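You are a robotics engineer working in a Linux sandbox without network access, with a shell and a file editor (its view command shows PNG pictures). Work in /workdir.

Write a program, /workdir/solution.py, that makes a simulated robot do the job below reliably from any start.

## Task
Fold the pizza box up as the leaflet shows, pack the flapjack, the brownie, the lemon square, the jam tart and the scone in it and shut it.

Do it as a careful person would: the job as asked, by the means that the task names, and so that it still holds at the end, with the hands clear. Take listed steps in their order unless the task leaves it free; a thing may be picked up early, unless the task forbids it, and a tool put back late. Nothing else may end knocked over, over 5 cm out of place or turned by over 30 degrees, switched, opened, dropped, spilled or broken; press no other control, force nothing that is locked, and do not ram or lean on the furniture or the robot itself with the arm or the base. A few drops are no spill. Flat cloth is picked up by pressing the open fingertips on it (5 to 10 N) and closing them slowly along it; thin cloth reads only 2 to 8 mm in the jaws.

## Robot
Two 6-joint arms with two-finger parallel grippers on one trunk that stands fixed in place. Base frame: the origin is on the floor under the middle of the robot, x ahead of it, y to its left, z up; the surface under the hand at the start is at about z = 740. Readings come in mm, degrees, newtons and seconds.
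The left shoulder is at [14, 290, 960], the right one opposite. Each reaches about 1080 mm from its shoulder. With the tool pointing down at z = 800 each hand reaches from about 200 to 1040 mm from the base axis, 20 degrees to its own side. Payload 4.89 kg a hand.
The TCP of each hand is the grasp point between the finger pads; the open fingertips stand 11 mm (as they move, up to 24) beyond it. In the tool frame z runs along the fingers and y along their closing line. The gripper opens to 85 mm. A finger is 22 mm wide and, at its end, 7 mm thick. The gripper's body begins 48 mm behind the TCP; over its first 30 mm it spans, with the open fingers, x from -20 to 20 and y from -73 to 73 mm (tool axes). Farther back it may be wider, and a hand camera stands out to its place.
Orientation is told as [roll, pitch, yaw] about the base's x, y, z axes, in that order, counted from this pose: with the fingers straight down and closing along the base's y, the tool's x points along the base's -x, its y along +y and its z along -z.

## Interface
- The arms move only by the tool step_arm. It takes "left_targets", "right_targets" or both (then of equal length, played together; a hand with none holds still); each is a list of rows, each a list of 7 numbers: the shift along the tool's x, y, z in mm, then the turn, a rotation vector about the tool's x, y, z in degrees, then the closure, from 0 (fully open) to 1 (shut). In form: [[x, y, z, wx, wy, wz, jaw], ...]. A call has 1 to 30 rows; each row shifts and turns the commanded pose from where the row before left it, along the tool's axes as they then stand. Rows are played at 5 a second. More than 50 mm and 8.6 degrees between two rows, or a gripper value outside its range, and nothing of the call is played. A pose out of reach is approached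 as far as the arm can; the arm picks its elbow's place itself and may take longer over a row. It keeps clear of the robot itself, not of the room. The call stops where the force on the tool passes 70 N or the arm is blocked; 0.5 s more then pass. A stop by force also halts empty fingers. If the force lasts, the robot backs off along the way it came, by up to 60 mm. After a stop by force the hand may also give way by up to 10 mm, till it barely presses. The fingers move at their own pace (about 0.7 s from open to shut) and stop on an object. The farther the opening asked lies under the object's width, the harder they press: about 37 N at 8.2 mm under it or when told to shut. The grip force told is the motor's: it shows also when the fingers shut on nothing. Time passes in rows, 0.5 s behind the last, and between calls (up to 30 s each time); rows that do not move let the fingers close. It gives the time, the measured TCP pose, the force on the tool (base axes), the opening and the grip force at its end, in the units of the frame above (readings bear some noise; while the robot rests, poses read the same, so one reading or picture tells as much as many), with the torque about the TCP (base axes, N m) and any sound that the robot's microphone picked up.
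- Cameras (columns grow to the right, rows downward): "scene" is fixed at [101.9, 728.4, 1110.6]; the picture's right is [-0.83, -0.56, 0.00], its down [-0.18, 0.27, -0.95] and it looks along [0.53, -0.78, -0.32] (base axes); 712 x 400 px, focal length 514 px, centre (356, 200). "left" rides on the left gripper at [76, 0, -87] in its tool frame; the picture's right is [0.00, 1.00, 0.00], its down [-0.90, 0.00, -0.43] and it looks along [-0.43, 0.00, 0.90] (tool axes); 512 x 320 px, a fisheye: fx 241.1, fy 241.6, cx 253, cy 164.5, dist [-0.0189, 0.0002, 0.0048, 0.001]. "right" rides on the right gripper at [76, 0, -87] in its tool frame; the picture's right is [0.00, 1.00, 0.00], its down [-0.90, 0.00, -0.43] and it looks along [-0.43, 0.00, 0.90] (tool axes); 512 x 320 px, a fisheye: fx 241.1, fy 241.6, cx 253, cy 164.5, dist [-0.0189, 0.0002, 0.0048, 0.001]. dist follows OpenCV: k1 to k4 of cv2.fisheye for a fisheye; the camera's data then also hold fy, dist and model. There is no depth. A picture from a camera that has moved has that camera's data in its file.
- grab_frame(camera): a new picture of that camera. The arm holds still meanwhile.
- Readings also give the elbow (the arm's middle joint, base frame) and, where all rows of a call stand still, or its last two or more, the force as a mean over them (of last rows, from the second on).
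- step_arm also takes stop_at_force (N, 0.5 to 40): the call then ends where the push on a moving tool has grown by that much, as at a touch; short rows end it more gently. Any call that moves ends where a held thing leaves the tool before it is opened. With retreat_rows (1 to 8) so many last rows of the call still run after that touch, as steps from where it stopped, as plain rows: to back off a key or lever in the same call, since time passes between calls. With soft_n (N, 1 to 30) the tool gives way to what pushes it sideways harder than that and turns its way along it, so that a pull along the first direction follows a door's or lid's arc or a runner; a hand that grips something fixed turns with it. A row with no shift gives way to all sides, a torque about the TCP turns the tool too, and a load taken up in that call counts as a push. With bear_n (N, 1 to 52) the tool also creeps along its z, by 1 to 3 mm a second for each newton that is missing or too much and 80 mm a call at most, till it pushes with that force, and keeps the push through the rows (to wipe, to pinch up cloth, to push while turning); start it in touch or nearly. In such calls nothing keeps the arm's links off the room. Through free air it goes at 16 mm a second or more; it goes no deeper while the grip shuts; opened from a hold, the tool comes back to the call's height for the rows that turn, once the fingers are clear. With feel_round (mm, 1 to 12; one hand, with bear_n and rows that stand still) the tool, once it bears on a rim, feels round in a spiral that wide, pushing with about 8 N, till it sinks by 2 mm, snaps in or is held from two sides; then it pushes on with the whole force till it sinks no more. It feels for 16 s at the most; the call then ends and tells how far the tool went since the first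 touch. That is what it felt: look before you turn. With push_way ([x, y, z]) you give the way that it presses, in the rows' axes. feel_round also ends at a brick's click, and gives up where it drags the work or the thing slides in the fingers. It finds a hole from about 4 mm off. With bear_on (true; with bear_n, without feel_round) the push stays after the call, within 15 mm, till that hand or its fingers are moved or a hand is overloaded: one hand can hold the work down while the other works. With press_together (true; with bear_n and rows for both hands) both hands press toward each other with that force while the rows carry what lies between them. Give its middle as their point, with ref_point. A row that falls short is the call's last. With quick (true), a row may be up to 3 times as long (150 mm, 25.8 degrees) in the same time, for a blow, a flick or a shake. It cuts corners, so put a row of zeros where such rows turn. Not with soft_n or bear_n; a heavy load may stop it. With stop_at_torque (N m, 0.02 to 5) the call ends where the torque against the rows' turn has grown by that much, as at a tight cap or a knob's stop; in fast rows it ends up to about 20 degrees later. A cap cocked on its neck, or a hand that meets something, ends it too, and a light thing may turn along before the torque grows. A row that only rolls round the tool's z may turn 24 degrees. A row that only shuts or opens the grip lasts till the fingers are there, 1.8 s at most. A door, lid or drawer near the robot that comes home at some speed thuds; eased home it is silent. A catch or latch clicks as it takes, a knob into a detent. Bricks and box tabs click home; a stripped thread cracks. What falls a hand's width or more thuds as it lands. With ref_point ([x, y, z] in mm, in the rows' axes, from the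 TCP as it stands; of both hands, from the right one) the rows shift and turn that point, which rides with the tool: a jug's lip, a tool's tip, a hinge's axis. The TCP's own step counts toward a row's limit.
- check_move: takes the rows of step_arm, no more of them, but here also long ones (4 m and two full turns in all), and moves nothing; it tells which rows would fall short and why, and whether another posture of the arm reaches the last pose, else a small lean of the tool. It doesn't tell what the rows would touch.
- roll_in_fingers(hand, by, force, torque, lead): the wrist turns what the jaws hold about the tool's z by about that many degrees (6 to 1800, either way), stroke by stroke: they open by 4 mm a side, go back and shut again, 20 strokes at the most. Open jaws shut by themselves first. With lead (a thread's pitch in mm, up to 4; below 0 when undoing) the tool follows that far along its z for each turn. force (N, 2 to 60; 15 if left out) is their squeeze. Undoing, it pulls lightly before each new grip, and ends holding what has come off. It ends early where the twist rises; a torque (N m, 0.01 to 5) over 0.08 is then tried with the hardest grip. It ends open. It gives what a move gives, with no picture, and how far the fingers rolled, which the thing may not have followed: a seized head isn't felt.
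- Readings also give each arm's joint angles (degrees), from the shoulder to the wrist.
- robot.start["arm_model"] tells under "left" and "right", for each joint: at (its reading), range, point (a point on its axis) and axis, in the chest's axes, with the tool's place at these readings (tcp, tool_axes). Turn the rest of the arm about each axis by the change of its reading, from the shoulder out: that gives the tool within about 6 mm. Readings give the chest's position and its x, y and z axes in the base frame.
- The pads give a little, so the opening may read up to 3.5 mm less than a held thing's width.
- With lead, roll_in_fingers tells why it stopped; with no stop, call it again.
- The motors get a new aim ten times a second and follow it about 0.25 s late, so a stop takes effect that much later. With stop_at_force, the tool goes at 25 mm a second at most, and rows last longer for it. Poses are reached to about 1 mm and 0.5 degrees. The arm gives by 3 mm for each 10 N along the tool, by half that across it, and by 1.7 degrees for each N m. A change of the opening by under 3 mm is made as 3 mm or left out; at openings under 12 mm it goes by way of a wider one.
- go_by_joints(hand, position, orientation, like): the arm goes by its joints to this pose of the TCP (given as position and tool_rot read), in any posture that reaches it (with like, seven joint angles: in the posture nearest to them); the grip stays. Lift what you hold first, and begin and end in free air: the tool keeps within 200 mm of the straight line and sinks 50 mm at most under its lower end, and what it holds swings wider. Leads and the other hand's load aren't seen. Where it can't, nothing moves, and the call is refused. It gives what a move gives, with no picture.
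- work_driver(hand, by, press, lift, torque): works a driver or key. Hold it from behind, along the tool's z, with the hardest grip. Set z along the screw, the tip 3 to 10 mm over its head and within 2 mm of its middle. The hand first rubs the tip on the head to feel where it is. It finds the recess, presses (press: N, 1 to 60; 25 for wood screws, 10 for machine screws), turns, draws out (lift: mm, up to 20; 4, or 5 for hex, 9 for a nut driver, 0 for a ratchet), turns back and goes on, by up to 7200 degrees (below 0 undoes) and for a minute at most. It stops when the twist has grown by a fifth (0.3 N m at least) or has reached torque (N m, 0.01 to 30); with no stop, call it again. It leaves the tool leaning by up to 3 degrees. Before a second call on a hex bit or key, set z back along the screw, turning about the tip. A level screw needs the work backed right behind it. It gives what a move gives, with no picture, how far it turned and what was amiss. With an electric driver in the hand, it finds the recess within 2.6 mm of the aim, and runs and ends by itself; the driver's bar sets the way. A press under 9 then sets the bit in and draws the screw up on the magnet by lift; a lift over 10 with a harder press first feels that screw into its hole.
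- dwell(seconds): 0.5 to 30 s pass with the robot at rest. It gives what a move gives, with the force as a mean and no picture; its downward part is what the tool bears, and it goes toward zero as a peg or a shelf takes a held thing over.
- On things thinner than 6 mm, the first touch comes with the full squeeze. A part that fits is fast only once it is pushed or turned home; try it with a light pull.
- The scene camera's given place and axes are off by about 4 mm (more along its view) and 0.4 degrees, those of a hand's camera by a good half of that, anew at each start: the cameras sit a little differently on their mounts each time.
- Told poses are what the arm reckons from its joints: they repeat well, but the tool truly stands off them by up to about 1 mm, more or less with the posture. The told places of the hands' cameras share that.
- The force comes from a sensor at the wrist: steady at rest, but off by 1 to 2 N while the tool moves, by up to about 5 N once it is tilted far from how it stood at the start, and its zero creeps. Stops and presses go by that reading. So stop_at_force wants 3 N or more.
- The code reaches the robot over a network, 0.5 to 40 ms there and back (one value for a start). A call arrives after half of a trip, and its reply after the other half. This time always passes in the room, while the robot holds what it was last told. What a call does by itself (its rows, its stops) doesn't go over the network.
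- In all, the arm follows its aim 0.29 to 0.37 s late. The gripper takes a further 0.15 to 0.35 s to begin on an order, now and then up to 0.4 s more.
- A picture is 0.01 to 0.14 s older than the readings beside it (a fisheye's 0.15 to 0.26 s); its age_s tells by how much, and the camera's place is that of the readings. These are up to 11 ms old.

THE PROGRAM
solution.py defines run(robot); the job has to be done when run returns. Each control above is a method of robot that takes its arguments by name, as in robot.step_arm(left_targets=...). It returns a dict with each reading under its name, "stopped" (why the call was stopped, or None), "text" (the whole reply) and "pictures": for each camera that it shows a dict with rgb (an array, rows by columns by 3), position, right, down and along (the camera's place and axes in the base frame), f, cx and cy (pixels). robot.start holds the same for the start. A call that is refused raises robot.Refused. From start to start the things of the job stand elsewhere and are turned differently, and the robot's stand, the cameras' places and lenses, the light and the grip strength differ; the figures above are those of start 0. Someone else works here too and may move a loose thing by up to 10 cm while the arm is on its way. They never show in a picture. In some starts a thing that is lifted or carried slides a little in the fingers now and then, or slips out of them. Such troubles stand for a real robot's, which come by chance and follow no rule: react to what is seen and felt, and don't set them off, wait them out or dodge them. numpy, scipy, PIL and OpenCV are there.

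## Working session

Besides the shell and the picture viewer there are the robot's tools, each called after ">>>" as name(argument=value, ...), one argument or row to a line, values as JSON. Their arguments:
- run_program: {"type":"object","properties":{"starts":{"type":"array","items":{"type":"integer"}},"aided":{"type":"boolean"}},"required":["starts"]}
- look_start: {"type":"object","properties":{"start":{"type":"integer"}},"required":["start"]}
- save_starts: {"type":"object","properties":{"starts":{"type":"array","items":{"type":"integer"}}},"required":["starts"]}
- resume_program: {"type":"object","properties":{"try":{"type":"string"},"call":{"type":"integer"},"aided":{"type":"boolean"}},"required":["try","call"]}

Start 0 reads:
clock: 0.0
left_position: [551.2, 101.2, 1056.7]
left_tool_rot: [0.0, -0.1, -0.1]
left_ft_force: [0.0, 0.0, 0.0]
left_wrist_torque: [0.0, 0.0, 0.0]
left_finger_gap: 85.3
left_grip_force: 0.0
left_joint angles: [19.7, 11.6, 0.0, 89.8, 101.5, 90.0, 19.7]
left_elbow: [138.1, 385.1, 1375.9]
right_position: [545.5, -406.0, 1008.6]
right_tool_rot: [0.0, 0.0, 0.0]
right_ft_force: [0.0, 0.0, 0.0]
right_wrist_torque: [0.0, 0.0, 0.0]
right_finger_gap: 85.3
right_grip_force: 0.1
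right_joint angles: [-14.4, -0.2, 0.0, 110.2, 110.0, 90.0, -14.4]
right_elbow: [60.2, -413.1, 1385.0]
chest position: [0.0, -0.1, 960.1]
chest axes: [[1.0, 0.0, 0.0], [0.0, 1.0, 0.0], [0.0, 0.0, 1.0]]
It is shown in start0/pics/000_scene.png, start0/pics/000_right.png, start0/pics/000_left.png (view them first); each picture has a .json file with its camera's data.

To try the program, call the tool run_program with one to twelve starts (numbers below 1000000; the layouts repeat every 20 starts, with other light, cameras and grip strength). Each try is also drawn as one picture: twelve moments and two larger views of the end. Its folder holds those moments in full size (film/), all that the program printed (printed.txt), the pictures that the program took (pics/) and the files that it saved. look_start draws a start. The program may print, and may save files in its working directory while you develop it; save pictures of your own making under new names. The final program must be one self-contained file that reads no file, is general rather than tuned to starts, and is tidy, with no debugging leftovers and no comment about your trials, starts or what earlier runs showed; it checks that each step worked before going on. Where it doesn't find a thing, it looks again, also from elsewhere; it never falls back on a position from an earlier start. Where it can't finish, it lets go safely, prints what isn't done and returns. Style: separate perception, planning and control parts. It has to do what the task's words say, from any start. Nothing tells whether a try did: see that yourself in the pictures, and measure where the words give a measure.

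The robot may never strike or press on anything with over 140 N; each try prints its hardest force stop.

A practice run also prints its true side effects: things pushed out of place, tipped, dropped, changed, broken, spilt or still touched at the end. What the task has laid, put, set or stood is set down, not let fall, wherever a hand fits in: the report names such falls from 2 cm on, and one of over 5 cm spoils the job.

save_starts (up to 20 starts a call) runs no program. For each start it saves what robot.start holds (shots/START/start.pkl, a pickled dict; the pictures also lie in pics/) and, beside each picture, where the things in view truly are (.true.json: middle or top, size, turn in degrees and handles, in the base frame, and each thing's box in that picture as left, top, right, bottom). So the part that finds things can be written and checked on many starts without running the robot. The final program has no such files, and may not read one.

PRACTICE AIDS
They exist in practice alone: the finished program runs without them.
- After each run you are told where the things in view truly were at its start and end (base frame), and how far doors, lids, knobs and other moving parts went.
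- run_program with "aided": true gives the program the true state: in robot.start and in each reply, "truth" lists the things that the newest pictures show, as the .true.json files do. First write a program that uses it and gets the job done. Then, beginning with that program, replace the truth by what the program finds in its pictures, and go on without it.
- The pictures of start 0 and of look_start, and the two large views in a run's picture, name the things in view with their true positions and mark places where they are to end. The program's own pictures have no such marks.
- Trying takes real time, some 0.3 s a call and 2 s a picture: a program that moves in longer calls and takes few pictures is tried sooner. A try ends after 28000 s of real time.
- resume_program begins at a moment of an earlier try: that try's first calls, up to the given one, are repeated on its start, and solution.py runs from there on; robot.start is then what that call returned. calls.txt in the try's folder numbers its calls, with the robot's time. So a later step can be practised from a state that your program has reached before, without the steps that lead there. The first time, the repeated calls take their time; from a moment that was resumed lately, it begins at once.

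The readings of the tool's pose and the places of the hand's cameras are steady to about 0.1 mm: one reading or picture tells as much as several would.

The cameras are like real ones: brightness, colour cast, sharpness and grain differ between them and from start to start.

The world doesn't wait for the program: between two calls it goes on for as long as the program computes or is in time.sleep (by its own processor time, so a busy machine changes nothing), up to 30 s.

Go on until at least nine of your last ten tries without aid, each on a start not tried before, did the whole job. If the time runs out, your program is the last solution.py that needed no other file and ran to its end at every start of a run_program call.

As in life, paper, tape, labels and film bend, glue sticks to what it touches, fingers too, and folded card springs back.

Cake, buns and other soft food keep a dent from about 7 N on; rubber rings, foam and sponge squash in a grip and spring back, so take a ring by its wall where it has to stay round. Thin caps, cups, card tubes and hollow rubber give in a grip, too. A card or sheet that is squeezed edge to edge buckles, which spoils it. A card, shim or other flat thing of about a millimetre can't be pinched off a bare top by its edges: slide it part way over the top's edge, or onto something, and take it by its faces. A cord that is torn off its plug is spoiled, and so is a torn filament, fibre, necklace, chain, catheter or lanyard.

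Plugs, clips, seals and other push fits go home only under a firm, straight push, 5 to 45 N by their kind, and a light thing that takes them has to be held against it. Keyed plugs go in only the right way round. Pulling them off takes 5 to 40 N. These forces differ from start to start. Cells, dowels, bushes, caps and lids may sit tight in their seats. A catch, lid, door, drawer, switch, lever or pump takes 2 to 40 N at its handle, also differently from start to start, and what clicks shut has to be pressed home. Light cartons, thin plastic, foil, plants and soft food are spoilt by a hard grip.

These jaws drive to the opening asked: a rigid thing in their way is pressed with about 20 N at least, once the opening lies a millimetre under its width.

```bash
cd /workdir; ls -laR . | head -50; for f in start0/pics/*.json; do echo $f; cat $f; echo; done; nproc; free -g; python3 -V
```

```text
.:
total 16
drwxr-xr-x  4 agent agent 4096 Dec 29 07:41 .
drwxr-xr-x 22 root  root  4096 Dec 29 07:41 ..
drwxr-xr-x  2 agent agent 4096 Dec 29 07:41 pics
drwxr-xr-x  3 agent agent 4096 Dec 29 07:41 start0

./pics:
total 8
drwxr-xr-x 2 agent agent 4096 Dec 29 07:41 .
drwxr-xr-x 4 agent agent 4096 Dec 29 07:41 ..

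./start0:
total 12
drwxr-xr-x 3 agent agent 4096 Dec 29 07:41 .
drwxr-xr-x 4 agent agent 4096 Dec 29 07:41 ..
drwxr-xr-x 2 agent agent 4096 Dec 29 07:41 pics

./start0/pics:
total 980
drwxr-xr-x 2 agent agent   4096 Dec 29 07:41 .
drwxr-xr-x 3 agent agent   4096 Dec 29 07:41 ..
-rw-r--r-- 1 agent agent    269 Jan  1  1970 000_left.json
-rw-r--r-- 1 agent agent 245620 Jan  1  1970 000_left.png
-rw-r--r-- 1 agent agent    270 Jan  1  1970 000_right.json
-rw-r--r-- 1 agent agent 273327 Jan  1  1970 000_right.png
-rw-r--r-- 1 agent agent    197 Jan  1  1970 000_scene.json
-rw-r--r-- 1 agent agent 461282 Jan  1  1970 000_scene.png
start0/pics/000_left.json
{"position": [474.5, 101.4, 1143.5], "right": [0.0032, 1.0, 0.0005], "down": [0.9026, -0.0031, 0.4304], "along": [0.4304, -0.0009, -0.9026], "f": 241.1, "cx": 253.0, "cy": 164.5, "fy": 241.6, "dist": [-0.0189, 0.0002, 0.0048, 0.001], "model": "fisheye", "age_s": 0.211}
start0/pics/000_right.json
{"position": [468.1, -406.4, 1095.3], "right": [0.0025, 1.0, 0.0009], "down": [0.9034, -0.0027, 0.4287], "along": [0.4287, -0.0002, -0.9034], "f": 241.1, "cx": 253.0, "cy": 164.5, "fy": 241.6, "dist": [-0.0189, 0.0002, 0.0048, 0.001], "model": "fisheye", "age_s": 0.199}
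start0/pics/000_scene.json
{"position": [101.9, 728.4, 1110.6], "right": [-0.8283, -0.5604, 0.0], "down": [-0.1803, 0.2665, -0.9468], "along": [0.5306, -0.7842, -0.3217], "f": 514.2, "cx": 356.0, "cy": 200.0, "age_s": 0.102}
2
               total        used        free      shared  buff/cache   available
Mem:               3           0           3           0           0           3
Swap:              0           0           0
Python 3.13.15
```

View /workdir/start0/pics/000_scene.png

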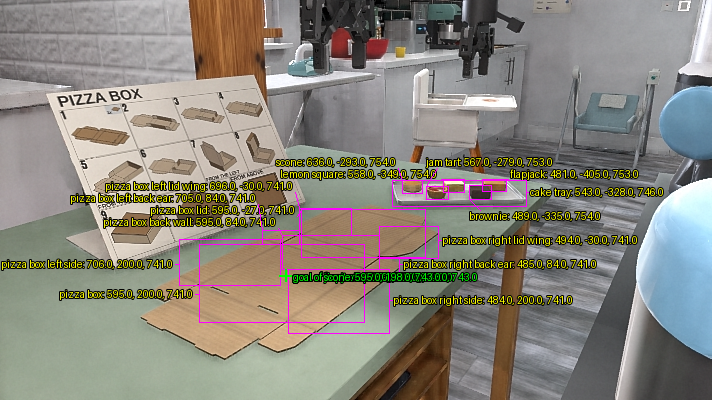

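View /workdir/start0/pics/000_right.png

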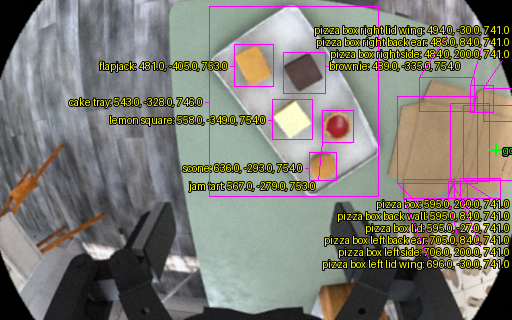

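View /workdir/start0/pics/000_left.png

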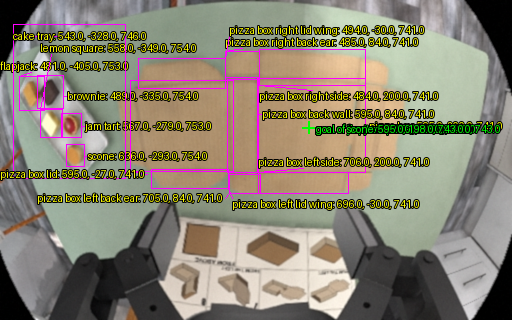

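>>> save_starts(
  starts=[0,1,2,3,4,5,6,7,8,9,10,11,12,13,14,15,16,17,18,19],
)

```text
shots/0: start.pkl, pics/000_scene.true.json, pics/000_right.true.json, pics/000_left.true.json
shots/1: start.pkl, pics/000_scene.true.json, pics/000_right.true.json, pics/000_left.true.json
shots/2: start.pkl, pics/000_scene.true.json, pics/000_right.true.json, pics/000_left.true.json
shots/3: start.pkl, pics/000_scene.true.json, pics/000_right.true.json, pics/000_left.true.json
shots/4: start.pkl, pics/000_scene.true.json, pics/000_right.true.json, pics/000_left.true.json
shots/5: start.pkl, pics/000_scene.true.json, pics/000_right.true.json, pics/000_left.true.json
shots/6: start.pkl, pics/000_scene.true.json, pics/000_right.true.json, pics/000_left.true.json
shots/7: start.pkl, pics/000_scene.true.json, pics/000_right.true.json, pics/000_left.true.json
shots/8: start.pkl, pics/000_scene.true.json, pics/000_right.true.json, pics/000_left.true.json
shots/9: start.pkl, pics/000_scene.true.json, pics/000_right.true.json, pics/000_left.true.json
shots/10: start.pkl, pics/000_scene.true.json, pics/000_right.true.json, pics/000_left.true.json
shots/11: start.pkl, pics/000_scene.true.json, pics/000_right.true.json, pics/000_left.true.json
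shots/12: start.pkl, pics/000_scene.true.json, pics/000_right.true.json, pics/000_left.true.json
shots/13: start.pkl, pics/000_scene.true.json, pics/000_right.true.json, pics/000_left.true.json
shots/14: start.pkl, pics/000_scene.true.json, pics/000_right.true.json, pics/000_left.true.json
shots/15: start.pkl, pics/000_scene.true.json, pics/000_right.true.json, pics/000_left.true.json
shots/16: start.pkl, pics/000_scene.true.json, pics/000_right.true.json, pics/000_left.true.json
shots/17: start.pkl, pics/000_scene.true.json, pics/000_right.true.json, pics/000_left.true.json
shots/18: start.pkl, pics/000_scene.true.json, pics/000_right.true.json, pics/000_left.true.json
shots/19: start.pkl, pics/000_scene.true.json, pics/000_right.true.json, pics/000_left.true.json
```

```bash
cd /workdir; ls shots/0 shots/0/pics; cat shots/0/pics/000_scene.true.json; echo; python3 -c "
import pickle
d=pickle.load(open('shots/0/start.pkl','rb'))
for k,v in d.items():
    if k=='pictures':
        for c,p in v.items():
            print(c,{kk:(vv if kk!='rgb' else vv.shape) for kk,vv in p.items()})
    else: print(k,repr(v))
"; pip list 2>/dev/null
```

```text
shots/0:
pics
start.pkl

shots/0/pics:
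000_left.json
000_left.png
000_left.true.json
000_right.json
000_right.png
000_right.true.json
000_scene.json
000_scene.png
000_scene.true.json
{"time_s": 0.0, "things": [{"name": "pizza box", "centre": [595.0, 200.0, 741.0], "size": [173.0, 183.0, 3.0], "yaw": 180.0, "tilt": 0, "foot_top_z": [740.0, 743.0], "box": [199, 244, 364, 322]}, {"name": "flapjack", "centre": [481.0, -405.0, 753.0], "size": [36.0, 50.0, 18.0], "yaw": 116.0, "tilt": 0, "foot_top_z": [744.0, 762.0], "box": [482, 179, 506, 191]}, {"name": "pizza box inside", "top": [595.0, 198.0, 743.0], "size": [146.0, 146.0], "yaw": 180.0}, {"name": "brownie", "centre": [489.0, -335.0, 754.0], "size": [42.0, 42.0, 20.0], "yaw": 122.0, "tilt": 0, "foot_top_z": [744.0, 764.0], "box": [469, 185, 491, 199]}, {"name": "lemon square", "centre": [558.0, -349.0, 754.0], "size": [40.0, 42.0, 20.0], "yaw": 128.0, "tilt": 0, "foot_top_z": [744.0, 763.0], "box": [443, 179, 464, 192]}, {"name": "jam tart", "centre": [567.0, -279.0, 753.0], "size": [46.0, 46.0, 19.0], "yaw": 134.0, "tilt": 0, "foot_top_z": [744.0, 763.0], "box": [426, 186, 448, 199]}, {"name": "scone", "centre": [636.0, -293.0, 754.0], "size": [45.0, 45.0, 20.0], "yaw": 140.0, "tilt": 0, "foot_top_z": [744.0, 764.0], "box": [402, 180, 422, 193]}, {"name": "cake tray", "centre": [543.0, -328.0, 746.0], "size": [150.0, 280.0, 12.0], "yaw": -54.0, "tilt": 0, "foot_top_z": [740.0, 752.0], "box": [392, 180, 526, 206]}, {"name": "pizza box back wall", "centre": [595.0, 84.0, 741.0], "moves": "turns", "axis": [-1.0, 0.0, 0.0], "pivot": [595.0, 108.0, 741.0], "now": -0.0, "shut_open": [90.0, 0.0], "box": [282, 235, 379, 269]}, {"name": "pizza box right back ear", "centre": [485.0, 84.0, 741.0], "handles": [[489.0, 64.0, 741.0]], "moves": "turns", "axis": [-1.0, 0.0, 0.0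], "pivot": [484.0, 111.0, 741.0], "now": 0.0, "shut_open": [90.0, 0.0], "box": [364, 257, 399, 277]}, {"name": "pizza box right side", "centre": [484.0, 200.0, 741.0], "moves": "turns", "axis": [0.0, 1.0, 0.0], "pivot": [508.0, 200.0, 741.0], "now": 0.0, "shut_open": [90.0, 0.0], "box": [288, 269, 389, 333]}, {"name": "pizza box lid", "centre": [595.0, -27.0, 741.0], "moves": "turns", "axis": [-1.0, 0.0, 0.0], "pivot": [595.0, 60.0, 741.0], "now": 0.0, "shut_open": [90.0, 0.0], "box": [301, 209, 425, 257]}, {"name": "pizza box right lid wing", "centre": [494.0, -30.0, 741.0], "handles": [[481.0, -41.0, 741.0]], "moves": "turns", "axis": [0.0, 1.0, 0.0], "pivot": [513.0, -27.0, 741.0], "now": 0.0, "shut_open": [90.0, 0.0], "box": [379, 226, 438, 258]}, {"name": "pizza box left back ear", "centre": [705.0, 84.0, 741.0], "handles": [[696.0, 64.0, 741.0]], "moves": "turns", "axis": [-1.0, 0.0, 0.0], "pivot": [706.0, 111.0, 741.0], "now": 0.0, "shut_open": [90.0, 0.0], "box": [262, 230, 299, 244]}, {"name": "pizza box left side", "centre": [706.0, 200.0, 741.0], "moves": "turns", "axis": [0.0, -1.0, 0.0], "pivot": [681.0, 200.0, 741.0], "now": 0.0, "shut_open": [90.0, 0.0], "box": [179, 239, 280, 285]}, {"name": "pizza box left lid wing", "centre": [696.0, -30.0, 741.0], "handles": [[709.0, -41.0, 741.0]], "moves": "turns", "axis": [0.0, -1.0, 0.0], "pivot": [677.0, -27.0, 741.0], "now": 0.0, "shut_open": [90.0, 0.0], "box": [299, 208, 351, 235]}]}
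stopped None
text 'clock: 0.0\nleft_position: [551.2, 101.2, 1056.7]\nleft_tool_rot: [0.0, -0.1, -0.1]\nleft_ft_force: [0.0, 0.0, 0.0]\nleft_wrist_torque: [0.0, 0.0, 0.0]\nleft_finger_gap: 85.3\nleft_grip_force: 0.0\nleft_joint angles: [19.7, 11.6, 0.0, 89.8, 101.5, 90.0, 19.7]\nleft_elbow: [138.1, 385.1, 1375.9]\nright_position: [545.5, -406.0, 1008.6]\nright_tool_rot: [0.0, 0.0, 0.0]\nright_ft_force: [0.0, 0.0, 0.0]\nright_wrist_torque: [0.0, 0.0, 0.0]\nright_finger_gap: 85.3\nright_grip_force: 0.1\nright_joint angles: [-14.4, -0.2, 0.0, 110.2, 110.0, 90.0, -14.4]\nright_elbow: [60.2, -413.1, 1385.0]\nchest position: [0.0, -0.1, 960.1]\nchest axes: [[1.0, 0.0, 0.0], [0.0, 1.0, 0.0], [0.0, 0.0, 1.0]]'
clock 0.0
left_position [551.2, 101.2, 1056.7]
left_tool_rot [0.0, -0.1, -0.1]
left_ft_force [0.0, 0.0, 0.0]
left_wrist_torque [0.0, 0.0, 0.0]
left_finger_gap 85.3
left_grip_force 0.0
left_joint angles [19.7, 11.6, 0.0, 89.8, 101.5, 90.0, 19.7]
left_elbow [138.1, 385.1, 1375.9]
right_position [545.5, -406.0, 1008.6]
right_tool_rot [0.0, 0.0, 0.0]
right_ft_force [0.0, 0.0, 0.0]
right_wrist_torque [0.0, 0.0, 0.0]
right_finger_gap 85.3
right_grip_force 0.1
right_joint angles [-14.4, -0.2, 0.0, 110.2, 110.0, 90.0, -14.4]
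right_elbow [60.2, -413.1, 1385.0]
chest position [0.0, -0.1, 960.1]
chest axes [[1.0, 0.0, 0.0], [0.0, 1.0, 0.0], [0.0, 0.0, 1.0]]
scene {'position': array([ 101.9,  728.4, 1110.6]), 'right': array([-0.8283, -0.5604,  0.    ]), 'down': array([-0.1803,  0.2665, -0.9468]), 'along': array([ 0.5306, -0.7842, -0.3217]), 'f': 514.2, 'cx': 356.0, 'cy': 200.0, 'age_s': 0.102, 'rgb': (400, 712, 3)}
right {'position': array([ 468.1, -406.4, 1095.3]), 'right': array([2.5e-03, 1.0e+00, 9.0e-04]), 'down': array([ 0.9034, -0.0027,  0.4287]), 'along': array([ 4.287e-01, -2.000e-04, -9.034e-01]), 'f': 241.1, 'cx': 253.0, 'cy': 164.5, 'fy': 241.6, 'dist': array([-0.0189,  0.0002,  0.0048,  0.001 ]), 'model': 'fisheye', 'age_s': 0.199, 'rgb': (320, 512, 3)}
left {'position': array([ 474.5,  101.4, 1143.5]), 'right': array([3.2e-03, 1.0e+00, 5.0e-04]), 'down': array([ 0.9026, -0.0031,  0.4304]), 'along': array([ 4.304e-01, -9.000e-04, -9.026e-01]), 'f': 241.1, 'cx': 253.0, 'cy': 164.5, 'fy': 241.6, 'dist': array([-0.0189,  0.0002,  0.0048,  0.001 ]), 'model': 'fisheye', 'age_s': 0.211, 'rgb': (320, 512, 3)}
arm_model {'left': {'at': [19.74, 11.59, 0.0, 89.83, 101.5, 89.98, 19.68], 'range': [[-170.0, 170.0], [-95.0, 112.0], [0.0, 0.0], [2.0, 164.0], [-66.0, 273.0], [-170.0, 170.0], [-175.0, 175.0]], 'point': [[60.0, 420.0, 0.0], [13.4, 290.1, 0.0], [13.4, 290.1, 0.0], [138.0, 384.6, 416.3], [499.7, 254.8, 338.7], [456.8, 135.2, 338.7], [551.0, 101.4, 238.8]], 'axis': [[0.0, 0.0, -1.0], [0.3378, 0.9412, 0.0], [0.0, 0.0, 0.0], [0.3378, 0.9412, 0.0], [-0.3378, -0.9412, 0.0], [0.9412, -0.3378, 0.0013], [-0.0011, 0.0008, 1.0]], 'slides': [False, False, False, False, False, False, False], 'tcp': [551.2, 101.3, 96.8], 'tool_axes': [[-1.0, 0.001, -0.0011], [0.001, 1.0, -0.0008], [0.0011, -0.0008,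 -1.0]]}, 'right': {'at': [-14.35, -0.17, 0.0, 110.22, 110.01, 90.02, -14.37], 'range': [[-170.0, 170.0], [-95.0, 112.0], [0.0, 0.0], [2.0, 164.0], [-66.0, 273.0], [-170.0, 170.0], [-175.0, 175.0]], 'point': [[60.0, -420.0, 0.0], [94.2, -286.3, 0.0], [94.2, -286.3, 0.0], [60.5, -412.9, 425.0], [417.2, -504.2, 290.6], [448.7, -381.2, 290.6], [545.5, -406.0, 190.5]], 'axis': [[0.0, 0.0, 1.0], [0.2479, 0.9688, 0.0], [0.0, 0.0, 0.0], [0.2479, 0.9688, 0.0], [-0.2479, -0.9688, 0.0], [-0.9688, 0.2479, 0.0008], [-0.0008, -0.0001, -1.0]], 'slides': [False, False, False, False, False, False, False], 'tcp': [545.4, -406.0, 48.5], 'tool_axes': [[-1.0, -0.0003, 0.0008], [-0.0003, 1.0, -0.0001], [-0.0008, -0.0001, -1.0]]}}
```

```bash
cd /workdir; mkdir -p w; cat > w/a.py <<'E'
import pickle,json,numpy as np,cv2
for s in range(20):
    d=pickle.load(open(f'shots/{s}/start.pkl','rb'))
    T={}
    for c in ['scene','left','right']:
        for t in json.load(open(f'shots/{s}/pics/000_{c}.true.json'))['things']: T[t['name']]=t
    print(s,'L',d['left_position'],d['left_tool_rot'],'R',d['right_position'],d['right_tool_rot'],'chest',d['chest position'],'cam',d['scene']['position'])
    for n in ['pizza box','cake tray','flapjack','brownie','lemon square','jam tart','scone']:
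        if n in T: print('   ',n,T[n]['centre'],T[n]['size'],T[n]['yaw'],T[n]['foot_top_z'])
    print('   others',[n for n in T if not n.startswith('pizza box') and n not in ['cake tray','flapjack','brownie','lemon square','jam tart','scone']])
E
python3 w/a.py; python3 -c "import cv2,scipy,numpy;print(cv2.__version__,scipy.__version__,numpy.__version__)"; python3 -c "import mujoco"; python3 -c "import matplotlib"
```

```text
4.12.0 1.16.1 2.3.5Traceback (most recent call last):
  File "/workdir/w/a.py", line 7, in <module>
    print(s,'L',d['left_position'],d['left_tool_rot'],'R',d['right_position'],d['right_tool_rot'],'chest',d['chest position'],'cam',d['scene']['position'])
                                                                                                                                    ~^^^^^^^^^
KeyError: 'scene'
Traceback (most recent call last):
  File "<string>", line 1, in <module>
    import matplotlib
ModuleNotFoundError: No module named 'matplotlib'
```

```bash
cd /workdir; cat > w/b.py <<'E'
import pickle,numpy as np,cv2
d=pickle.load(open('shots/0/start.pkl','rb'))
im=d['scene']['rgb'][60:270,30:310]
cv2.imwrite('w/leaf.png',cv2.resize(im,None,fx=5,fy=5,interpolation=cv2.INTER_CUBIC)[...,::-1])
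for k in range(2):
    ims=[pickle.load(open(f'shots/{s}/start.pkl','rb'))['scene']['rgb'] for s in range(10*k,10*k+10)]
    ims=[cv2.resize(i,(640,360)) for i in ims]+[np.zeros((360,640,3),np.uint8)]*2
    cv2.imwrite(f'w/sc{k}.png',np.vstack([np.hstack(ims[i:i+3]) for i in range(0,12,3)])[...,::-1])
E
python3 w/b.py
```

```text
Traceback (most recent call last):
  File "/workdir/w/b.py", line 3, in <module>
    im=d['scene']['rgb'][60:270,30:310]
       ~^^^^^^^^^
KeyError: 'scene'
```

```bash
cd /workdir; sed -i "s/d\['scene'\]/d['pictures']['scene']/g; s/'rb'))\['scene'\]/'rb'))['pictures']['scene']/" w/a.py w/b.py; python3 w/a.py; python3 w/b.py; python3 -c "import mujoco; print(mujoco.__version__)"
```

```text
0 L [551.2, 101.2, 1056.7] [0.0, -0.1, -0.1] R [545.5, -406.0, 1008.6] [0.0, 0.0, 0.0] chest [0.0, -0.1, 960.1] cam [ 101.9  728.4 1110.6]
    pizza box [595.0, 200.0, 741.0] [173.0, 183.0, 3.0] 180.0 [740.0, 743.0]
    cake tray [543.0, -328.0, 746.0] [150.0, 280.0, 12.0] -54.0 [740.0, 752.0]
    flapjack [481.0, -405.0, 753.0] [36.0, 50.0, 18.0] 116.0 [744.0, 762.0]
    brownie [489.0, -335.0, 754.0] [42.0, 42.0, 20.0] 122.0 [744.0, 764.0]
    lemon square [558.0, -349.0, 754.0] [40.0, 42.0, 20.0] 128.0 [744.0, 763.0]
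    jam tart [567.0, -279.0, 753.0] [46.0, 46.0, 19.0] 134.0 [744.0, 763.0]
    scone [636.0, -293.0, 754.0] [45.0, 45.0, 20.0] 140.0 [744.0, 764.0]
   others []
1 L [536.1, 285.8, 1065.4] [0.0, 0.0, 0.0] R [594.0, -207.4, 986.6] [0.0, 0.0, 0.0] chest [-0.0, 0.0, 960.0] cam [  31.3 1311.5 1231.4]
    pizza box [445.0, 350.0, 741.0] [173.0, 183.0, 3.0] 180.0 [740.0, 743.0]
    cake tray [515.0, -150.0, 746.0] [150.0, 280.0, 12.0] -125.0 [740.0, 752.0]
    flapjack [421.0, -116.0, 753.0] [36.0, 50.0, 18.0] 45.0 [744.0, 762.0]
    brownie [491.0, -101.0, 754.0] [42.0, 42.0, 20.0] 51.0 [744.0, 764.0]
    lemon square [500.0, -171.0, 754.0] [40.0, 42.0, 20.0] 57.0 [744.0, 763.0]
    jam tart [569.0, -156.0, 753.0] [46.0, 46.0, 19.0] 63.0 [744.0, 763.0]
    scone [579.0, -226.0, 754.0] [45.0, 45.0, 20.0] 69.0 [744.0, 764.0]
   others ['box leaflet']
2 L [597.1, 304.2, 974.1] [0.1, -0.1, 0.0] R [522.9, -202.3, 1034.2] [0.0, 0.0, 0.0] chest [0.0, -0.1, 960.1] cam [ 205.   938.7 1102.2]
    pizza box [495.0, 300.0, 741.0] [173.0, 183.0, 3.0] 180.0 [740.0, 743.0]
    cake tray [439.0, -194.0, 746.0] [150.0, 280.0, 12.0] 70.0 [740.0, 752.0]
    flapjack [538.0, -203.0, 753.0] [36.0, 50.0, 18.0] -120.0 [744.0, 762.0]
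    brownie [475.0, -235.0, 754.0] [42.0, 42.0, 20.0] -114.0 [744.0, 764.0]
    lemon square [448.0, -170.0, 754.0] [40.0, 42.0, 20.0] -108.0 [744.0, 763.0]
    jam tart [385.0, -202.0, 753.0] [46.0, 46.0, 19.0] -102.0 [744.0, 763.0]
    scone [358.0, -136.0, 754.0] [45.0, 45.0, 20.0] -96.0 [744.0, 764.0]
   others ['box leaflet']
3 L [539.5, 152.0, 1000.3] [0.0, 0.0, 0.0] R [577.1, -288.1, 1076.4] [0.0, 0.0, -0.1] chest [-0.1, -0.0, 960.0] cam [ 127.7 -753.2 1182.1]
    pizza box [445.0, 300.0, 741.0] [173.0, 183.0, 3.0] 180.0 [740.0, 743.0]
    flapjack [529.0, -133.0, 753.0] [36.0, 50.0, 18.0] -15.0 [744.0, 762.0]
    brownie [576.0, -186.0, 754.0] [42.0, 42.0, 20.0] -9.0 [744.0, 764.0]
    lemon square [520.0, -228.0, 754.0] [40.0, 42.0, 20.0] -3.0 [744.0, 763.0]
    jam tart [567.0, -281.0, 753.0] [46.0, 46.0, 19.0] 3.0 [744.0, 763.0]
    scone [510.0, -324.0, 754.0] [45.0, 45.0, 20.0] 9.0 [744.0, 764.0]
   others ['box leaflet']
4 L [560.0, -16.0, 1056.6] [-0.1, -0.1, 0.0] R [529.4, -438.6, 1015.2] [0.0, 0.0, 0.0] chest [0.1, -0.1, 959.9] cam [ 205.4  845.6 1081.4]
    pizza box [395.0, 150.0, 741.0] [173.0, 183.0, 3.0] 180.0 [740.0, 743.0]
    cake tray [535.0, -390.0, 746.0] [150.0, 280.0, 12.0] 11.0 [740.0, 752.0]
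    flapjack [579.0, -479.0, 753.0] [36.0, 50.0, 18.0] -179.0 [744.0, 762.0]
    brownie [518.0, -442.0, 754.0] [42.0, 42.0, 20.0] -173.0 [744.0, 764.0]
    lemon square [560.0, -385.0, 754.0] [40.0, 42.0, 20.0] -167.0 [744.0, 763.0]
    jam tart [500.0, -348.0, 753.0] [46.0, 46.0, 19.0] -161.0 [744.0, 763.0]
    scone [542.0, -291.0, 754.0] [45.0, 45.0, 20.0] -155.0 [744.0, 764.0]
   others ['box leaflet']
5 L [694.4, 295.3, 1019.8] [0.0, 0.0, 0.1] R [590.6, -340.8, 1060.2] [0.0, 0.0, 0.1] chest [-0.1, -0.1, 960.0] cam [ 352.   938.7 1169.6]
    pizza box [495.0, 300.0, 741.0] [173.0, 183.0, 3.0] -180.0 [740.0, 743.0]
    cake tray [507.0, -220.0, 746.0] [150.0, 280.0, 12.0] -36.0 [740.0, 752.0]
    flapjack [472.0, -313.0, 753.0] [36.0, 50.0, 18.0] 134.0 [744.0, 762.0]
    brownie [458.0, -244.0, 754.0] [42.0, 42.0, 20.0] 140.0 [744.0, 764.0]
    lemon square [528.0, -235.0, 754.0] [40.0, 42.0, 20.0] 146.0 [744.0, 763.0]
    jam tart [514.0, -166.0, 753.0] [46.0, 46.0, 19.0] 152.0 [744.0, 763.0]
    scone [584.0, -157.0, 754.0] [45.0, 45.0, 20.0] 158.0 [744.0, 764.0]
   others ['box leaflet']
6 L [697.9, 261.8, 1014.3] [0.0, 0.0, 0.0] R [492.5, -266.9, 1081.2] [0.0, 0.0, 0.0] chest [-0.1, -0.2, 960.1] cam [ 165.2 -729.2 1177.9]
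    pizza box [495.0, 300.0, 741.0] [173.0, 183.0, 3.0] 180.0 [740.0, 743.0]
    cake tray [532.0, -222.0, 746.0] [150.0, 280.0, 12.0] 12.0 [740.0, 752.0]
    flapjack [578.0, -310.0, 753.0] [36.0, 50.0, 18.0] -178.0 [744.0, 762.0]
    brownie [517.0, -274.0, 754.0] [42.0, 42.0, 20.0] -172.0 [744.0, 764.0]
    lemon square [557.0, -217.0, 754.0] [40.0, 42.0, 20.0] -166.0 [744.0, 763.0]
    jam tart [497.0, -181.0, 753.0] [46.0, 46.0, 19.0] -160.0 [744.0, 763.0]
    scone [537.0, -123.0, 754.0] [45.0, 45.0, 20.0] -154.0 [744.0, 764.0]
   others ['box leaflet']
7 L [647.0, 46.4, 973.5] [0.0, 0.1, 0.0] R [594.4, -472.8, 1004.2] [0.1, 0.0, -0.1] chest [-0.1, 0.1, 959.9] cam [ 134.1 1051.4 1397.5]
    pizza box [495.0, 150.0, 741.0] [173.0, 183.0, 3.0] -180.0 [740.0, 743.0]
    cake tray [507.0, -393.0, 746.0] [150.0, 280.0, 12.0] 86.0 [740.0, 752.0]
    flapjack [605.0, -374.0, 753.0] [36.0, 50.0, 18.0] -104.0 [744.0, 762.0]
    brownie [553.0, -422.0, 754.0] [42.0, 42.0, 20.0] -98.0 [744.0, 764.0]
    lemon square [509.0, -367.0, 754.0] [40.0, 42.0, 20.0] -92.0 [744.0, 763.0]
    jam tart [457.0, -415.0, 753.0] [46.0, 46.0, 19.0] -86.0 [744.0, 763.0]
    scone [413.0, -360.0, 754.0] [45.0, 45.0, 20.0] -80.0 [744.0, 764.0]
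   others ['box leaflet']
8 L [559.2, 40.7, 1077.9] [0.0, 0.0, 0.0] R [532.4, -422.8, 999.1] [0.1, 0.1, 0.1] chest [0.1, -0.0, 960.0] cam [ 120.5 1149.9 1125.7]
    pizza box [495.0, 150.0, 741.0] [173.0, 183.0, 3.0] -180.0 [740.0, 743.0]
    cake tray [468.0, -364.0, 746.0] [150.0, 280.0, 12.0] 124.0 [740.0, 752.0]
    flapjack [534.0, -290.0, 753.0] [36.0, 50.0, 18.0] -66.0 [744.0, 762.0]
    brownie [522.0, -360.0, 754.0] [42.0, 42.0, 20.0] -60.0 [744.0, 764.0]
    lemon square [454.0, -343.0, 754.0] [40.0, 42.0, 20.0] -54.0 [744.0, 763.0]
    jam tart [443.0, -413.0, 753.0] [46.0, 46.0, 19.0] -48.0 [744.0, 763.0]
    scone [374.0, -396.0, 754.0] [45.0, 45.0, 20.0] -42.0 [744.0, 764.0]
   others ['box leaflet']
9 L [543.8, 249.7, 1033.2] [0.0, 0.0, 0.0] R [534.9, -264.1, 1043.8] [0.0, 0.0, 0.0] chest [0.1, 0.1, 960.0] cam [ 104.1  950.7 1142.1]
    pizza box [395.0, 300.0, 741.0] [173.0, 183.0, 3.0] 180.0 [740.0, 743.0]
    cake tray [373.0, -224.0, 746.0] [150.0, 280.0, 12.0] 139.0 [740.0, 752.0]
    flapjack [417.0, -135.0, 753.0] [36.0, 50.0, 18.0] -51.0 [744.0, 762.0]
    brownie [424.0, -205.0, 754.0] [42.0, 42.0, 20.0] -45.0 [744.0, 764.0]
    lemon square [353.0, -207.0, 754.0] [40.0, 42.0, 20.0] -39.0 [744.0, 763.0]
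    jam tart [361.0, -278.0, 753.0] [46.0, 46.0, 19.0] -33.0 [744.0, 763.0]
    scone [290.0, -280.0, 754.0] [45.0, 45.0, 20.0] -27.0 [744.0, 764.0]
   others ['box leaflet']
10 L [554.6, 79.6, 1065.9] [0.0, 0.0, 0.0] R [425.1, -429.7, 1041.0] [0.0, 0.0, 0.0] chest [-0.0, -0.2, 960.0] cam [ 161.3  863.3 1160.7]
    pizza box [445.0, 200.0, 741.0] [173.0, 183.0, 3.0] -180.0 [740.0, 743.0]
    cake tray [344.0, -344.0, 746.0] [150.0, 280.0, 12.0] 173.0 [740.0, 752.0]
    flapjack [331.0, -245.0, 753.0] [36.0, 50.0, 18.0] -17.0 [744.0, 762.0]
    brownie [376.0, -300.0, 754.0] [42.0, 42.0, 20.0] -11.0 [744.0, 764.0]
    lemon square [318.0, -340.0, 754.0] [40.0, 42.0, 20.0] -5.0 [744.0, 763.0]
    jam tart [364.0, -395.0, 753.0] [46.0, 46.0, 19.0] 1.0 [744.0, 763.0]
    scone [306.0, -436.0, 754.0] [45.0, 45.0, 20.0] 7.0 [744.0, 764.0]
   others ['box leaflet']
11 L [558.6, 45.2, 1033.6] [0.0, 0.0, 0.0] R [580.1, -432.1, 983.3] [0.0, 0.1, 0.0] chest [-0.1, -0.1, 960.0] cam [ 296.3  900.4 1183.4]
    pizza box [445.0, 250.0, 741.0] [173.0, 183.0, 3.0] 180.0 [740.0, 743.0]
    cake tray [343.0, -292.0, 746.0] [150.0, 280.0, 12.0] 6.0 [740.0, 752.0]
    flapjack [379.0, -385.0, 753.0] [36.0, 50.0, 18.0] 176.0 [744.0, 762.0]
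    brownie [322.0, -342.0, 754.0] [42.0, 42.0, 20.0] -178.0 [744.0, 764.0]
    lemon square [369.0, -289.0, 754.0] [40.0, 42.0, 20.0] -172.0 [744.0, 763.0]
    jam tart [313.0, -247.0, 753.0] [46.0, 46.0, 19.0] -166.0 [744.0, 763.0]
    scone [360.0, -194.0, 754.0] [45.0, 45.0, 20.0] -160.0 [744.0, 764.0]
   others ['box leaflet']
12 L [641.3, 149.0, 1035.5] [0.0, 0.0, 0.0] R [657.2, -415.4, 1077.5] [0.0, 0.2, -0.1] chest [0.1, -0.1, 960.1] cam [ -45.6  820.6 1066. ]
    pizza box [445.0, 250.0, 741.0] [173.0, 183.0, 3.0] 180.0 [740.0, 743.0]
    cake tray [575.0, -227.0, 746.0] [150.0, 280.0, 12.0] 98.0 [740.0, 752.0]
    flapjack [666.0, -188.0, 753.0] [36.0, 50.0, 18.0] -92.0 [744.0, 762.0]
    brownie [626.0, -246.0, 754.0] [42.0, 42.0, 20.0] -86.0 [744.0, 764.0]
    lemon square [571.0, -201.0, 754.0] [40.0, 42.0, 20.0] -80.0 [744.0, 763.0]
    jam tart [531.0, -259.0, 753.0] [46.0, 46.0, 19.0] -74.0 [744.0, 763.0]
    scone [476.0, -214.0, 754.0] [45.0, 45.0, 20.0] -68.0 [744.0, 764.0]
   others ['box leaflet']
13 L [685.6, 312.0, 1052.2] [0.0, 0.0, 0.0] R [583.2, -350.2, 1004.5] [-0.1, 0.0, 0.2] chest [-0.1, -0.2, 960.0] cam [-103.   812.5 1081.5]
    pizza box [495.0, 300.0, 741.0] [173.0, 183.0, 3.0] -180.0 [740.0, 743.0]
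    cake tray [638.0, -238.0, 746.0] [150.0, 280.0, 12.0] 15.0 [740.0, 752.0]
    flapjack [688.0, -324.0, 753.0] [36.0, 50.0, 18.0] -175.0 [744.0, 762.0]
    brownie [625.0, -291.0, 754.0] [42.0, 42.0, 20.0] -169.0 [744.0, 764.0]
    lemon square [663.0, -231.0, 754.0] [40.0, 42.0, 20.0] -163.0 [744.0, 763.0]
    jam tart [601.0, -198.0, 753.0] [46.0, 46.0, 19.0] -157.0 [744.0, 763.0]
    scone [639.0, -138.0, 754.0] [45.0, 45.0, 20.0] -151.0 [744.0, 764.0]
   others ['box leaflet']
14 L [548.8, 113.4, 1067.9] [0.0, 0.0, 0.0] R [495.1, -446.3, 1082.0] [0.0, 0.0, 0.0] chest [-0.1, 0.1, 960.0] cam [   3.7 1127.9 1206.5]
    pizza box [445.0, 200.0, 741.0] [173.0, 183.0, 3.0] -180.0 [740.0, 743.0]
    cake tray [450.0, -322.0, 746.0] [150.0, 280.0, 12.0] -59.0 [740.0, 752.0]
    flapjack [381.0, -394.0, 753.0] [36.0, 50.0, 18.0] 111.0 [744.0, 762.0]
    brownie [395.0, -324.0, 754.0] [42.0, 42.0, 20.0] 117.0 [744.0, 764.0]
    lemon square [463.0, -345.0, 754.0] [40.0, 42.0, 20.0] 123.0 [744.0, 763.0]
    jam tart [478.0, -276.0, 753.0] [46.0, 46.0, 19.0] 129.0 [744.0, 763.0]
    scone [546.0, -296.0, 754.0] [45.0, 45.0, 20.0] 135.0 [744.0, 764.0]
   others ['box leaflet']
15 L [560.0, 19.1, 1053.7] [0.0, 0.1, 0.0] R [530.3, -419.3, 1069.0] [0.0, 0.0, 0.0] chest [0.0, 0.1, 960.0] cam [ 105.   733.3 1244.3]
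    pizza box [445.0, 150.0, 741.0] [173.0, 183.0, 3.0] 180.0 [740.0, 743.0]
    cake tray [575.0, -393.0, 746.0] [150.0, 280.0, 12.0] 180.0 [740.0, 752.0]
    flapjack [549.0, -297.0, 753.0] [36.0, 50.0, 18.0] -10.0 [744.0, 762.0]
    brownie [601.0, -346.0, 754.0] [42.0, 42.0, 20.0] -4.0 [744.0, 764.0]
    lemon square [549.0, -393.0, 754.0] [40.0, 42.0, 20.0] 2.0 [744.0, 763.0]
    jam tart [601.0, -442.0, 753.0] [46.0, 46.0, 19.0] 8.0 [744.0, 763.0]
    scone [549.0, -489.0, 754.0] [45.0, 45.0, 20.0] 14.0 [744.0, 764.0]
   others ['box leaflet']
16 L [542.2, 142.0, 1006.7] [0.0, 0.0, 0.0] R [573.7, -362.2, 1024.3] [0.0, 0.1, 0.0] chest [-0.0, 0.1, 960.0] cam [  84.9 -771.7 1265.8]
    pizza box [545.0, 250.0, 741.0] [173.0, 183.0, 3.0] 180.0 [740.0, 743.0]
    cake tray [460.0, -293.0, 746.0] [150.0, 280.0, 12.0] -172.0 [740.0, 752.0]
    flapjack [420.0, -201.0, 753.0] [36.0, 50.0, 18.0] -2.0 [744.0, 762.0]
    brownie [479.0, -241.0, 754.0] [42.0, 42.0, 20.0] 4.0 [744.0, 764.0]
    lemon square [434.0, -296.0, 754.0] [40.0, 42.0, 20.0] 10.0 [744.0, 763.0]
    jam tart [493.0, -336.0, 753.0] [46.0, 46.0, 19.0] 16.0 [744.0, 763.0]
    scone [448.0, -391.0, 754.0] [45.0, 45.0, 20.0] 22.0 [744.0, 764.0]
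   others []
17 L [545.7, 128.1, 999.2] [0.0, 0.0, 0.0] R [543.8, -283.5, 1050.0] [0.0, 0.0, 0.1] chest [0.1, 0.0, 959.9] cam [ 175.7  814.4 1184.7]
    pizza box [595.0, 250.0, 741.0] [173.0, 183.0, 3.0] 180.0 [740.0, 743.0]
    cake tray [517.0, -267.0, 746.0] [150.0, 280.0, 12.0] -158.0 [740.0, 752.0]
    flapjack [458.0, -187.0, 753.0] [36.0, 50.0, 18.0] 12.0 [744.0, 762.0]
    brownie [524.0, -213.0, 754.0] [42.0, 42.0, 20.0] 18.0 [744.0, 764.0]
    lemon square [493.0, -277.0, 754.0] [40.0, 42.0, 20.0] 24.0 [744.0, 763.0]
    jam tart [559.0, -302.0, 753.0] [46.0, 46.0, 19.0] 30.0 [744.0, 763.0]
    scone [529.0, -366.0, 754.0] [45.0, 45.0, 20.0] 36.0 [744.0, 764.0]
   others []
18 L [686.0, 411.5, 1068.1] [0.0, 0.0, 0.0] R [528.4, -186.1, 1079.8] [0.0, 0.0, 0.1] chest [-0.1, -0.0, 960.0] cam [ 122.9  946.3 1115.2]
    pizza box [545.0, 350.0, 741.0] [173.0, 183.0, 3.0] 180.0 [740.0, 743.0]
    cake tray [564.0, -165.0, 746.0] [150.0, 280.0, 12.0] 93.0 [740.0, 752.0]
    flapjack [659.0, -134.0, 753.0] [36.0, 50.0, 18.0] -97.0 [744.0, 762.0]
    brownie [614.0, -189.0, 754.0] [42.0, 42.0, 20.0] -91.0 [744.0, 764.0]
    lemon square [563.0, -139.0, 754.0] [40.0, 42.0, 20.0] -85.0 [744.0, 763.0]
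    jam tart [518.0, -194.0, 753.0] [46.0, 46.0, 19.0] -79.0 [744.0, 763.0]
    scone [467.0, -144.0, 754.0] [45.0, 45.0, 20.0] -73.0 [744.0, 764.0]
   others ['box leaflet']
19 L [607.1, 362.6, 1064.0] [0.0, 0.0, 0.0] R [536.2, -162.6, 1050.6] [0.0, 0.0, 0.0] chest [-0.1, -0.1, 960.0] cam [ 129.   948.  1090.3]
    pizza box [495.0, 350.0, 741.0] [173.0, 183.0, 3.0] 180.0 [740.0, 743.0]
    cake tray [440.0, -152.0, 746.0] [150.0, 280.0, 12.0] -102.0 [740.0, 752.0]
    flapjack [341.0, -157.0, 753.0] [36.0, 50.0, 18.0] 68.0 [744.0, 762.0]
    brownie [398.0, -117.0, 754.0] [42.0, 42.0, 20.0] 74.0 [744.0, 764.0]
    lemon square [435.0, -177.0, 754.0] [40.0, 42.0, 20.0] 80.0 [744.0, 763.0]
    jam tart [492.0, -137.0, 753.0] [46.0, 46.0, 19.0] 86.0 [744.0, 763.0]
    scone [528.0, -197.0, 754.0] [45.0, 45.0, 20.0] 92.0 [744.0, 764.0]
   others ['box leaflet']
3.10.0
```

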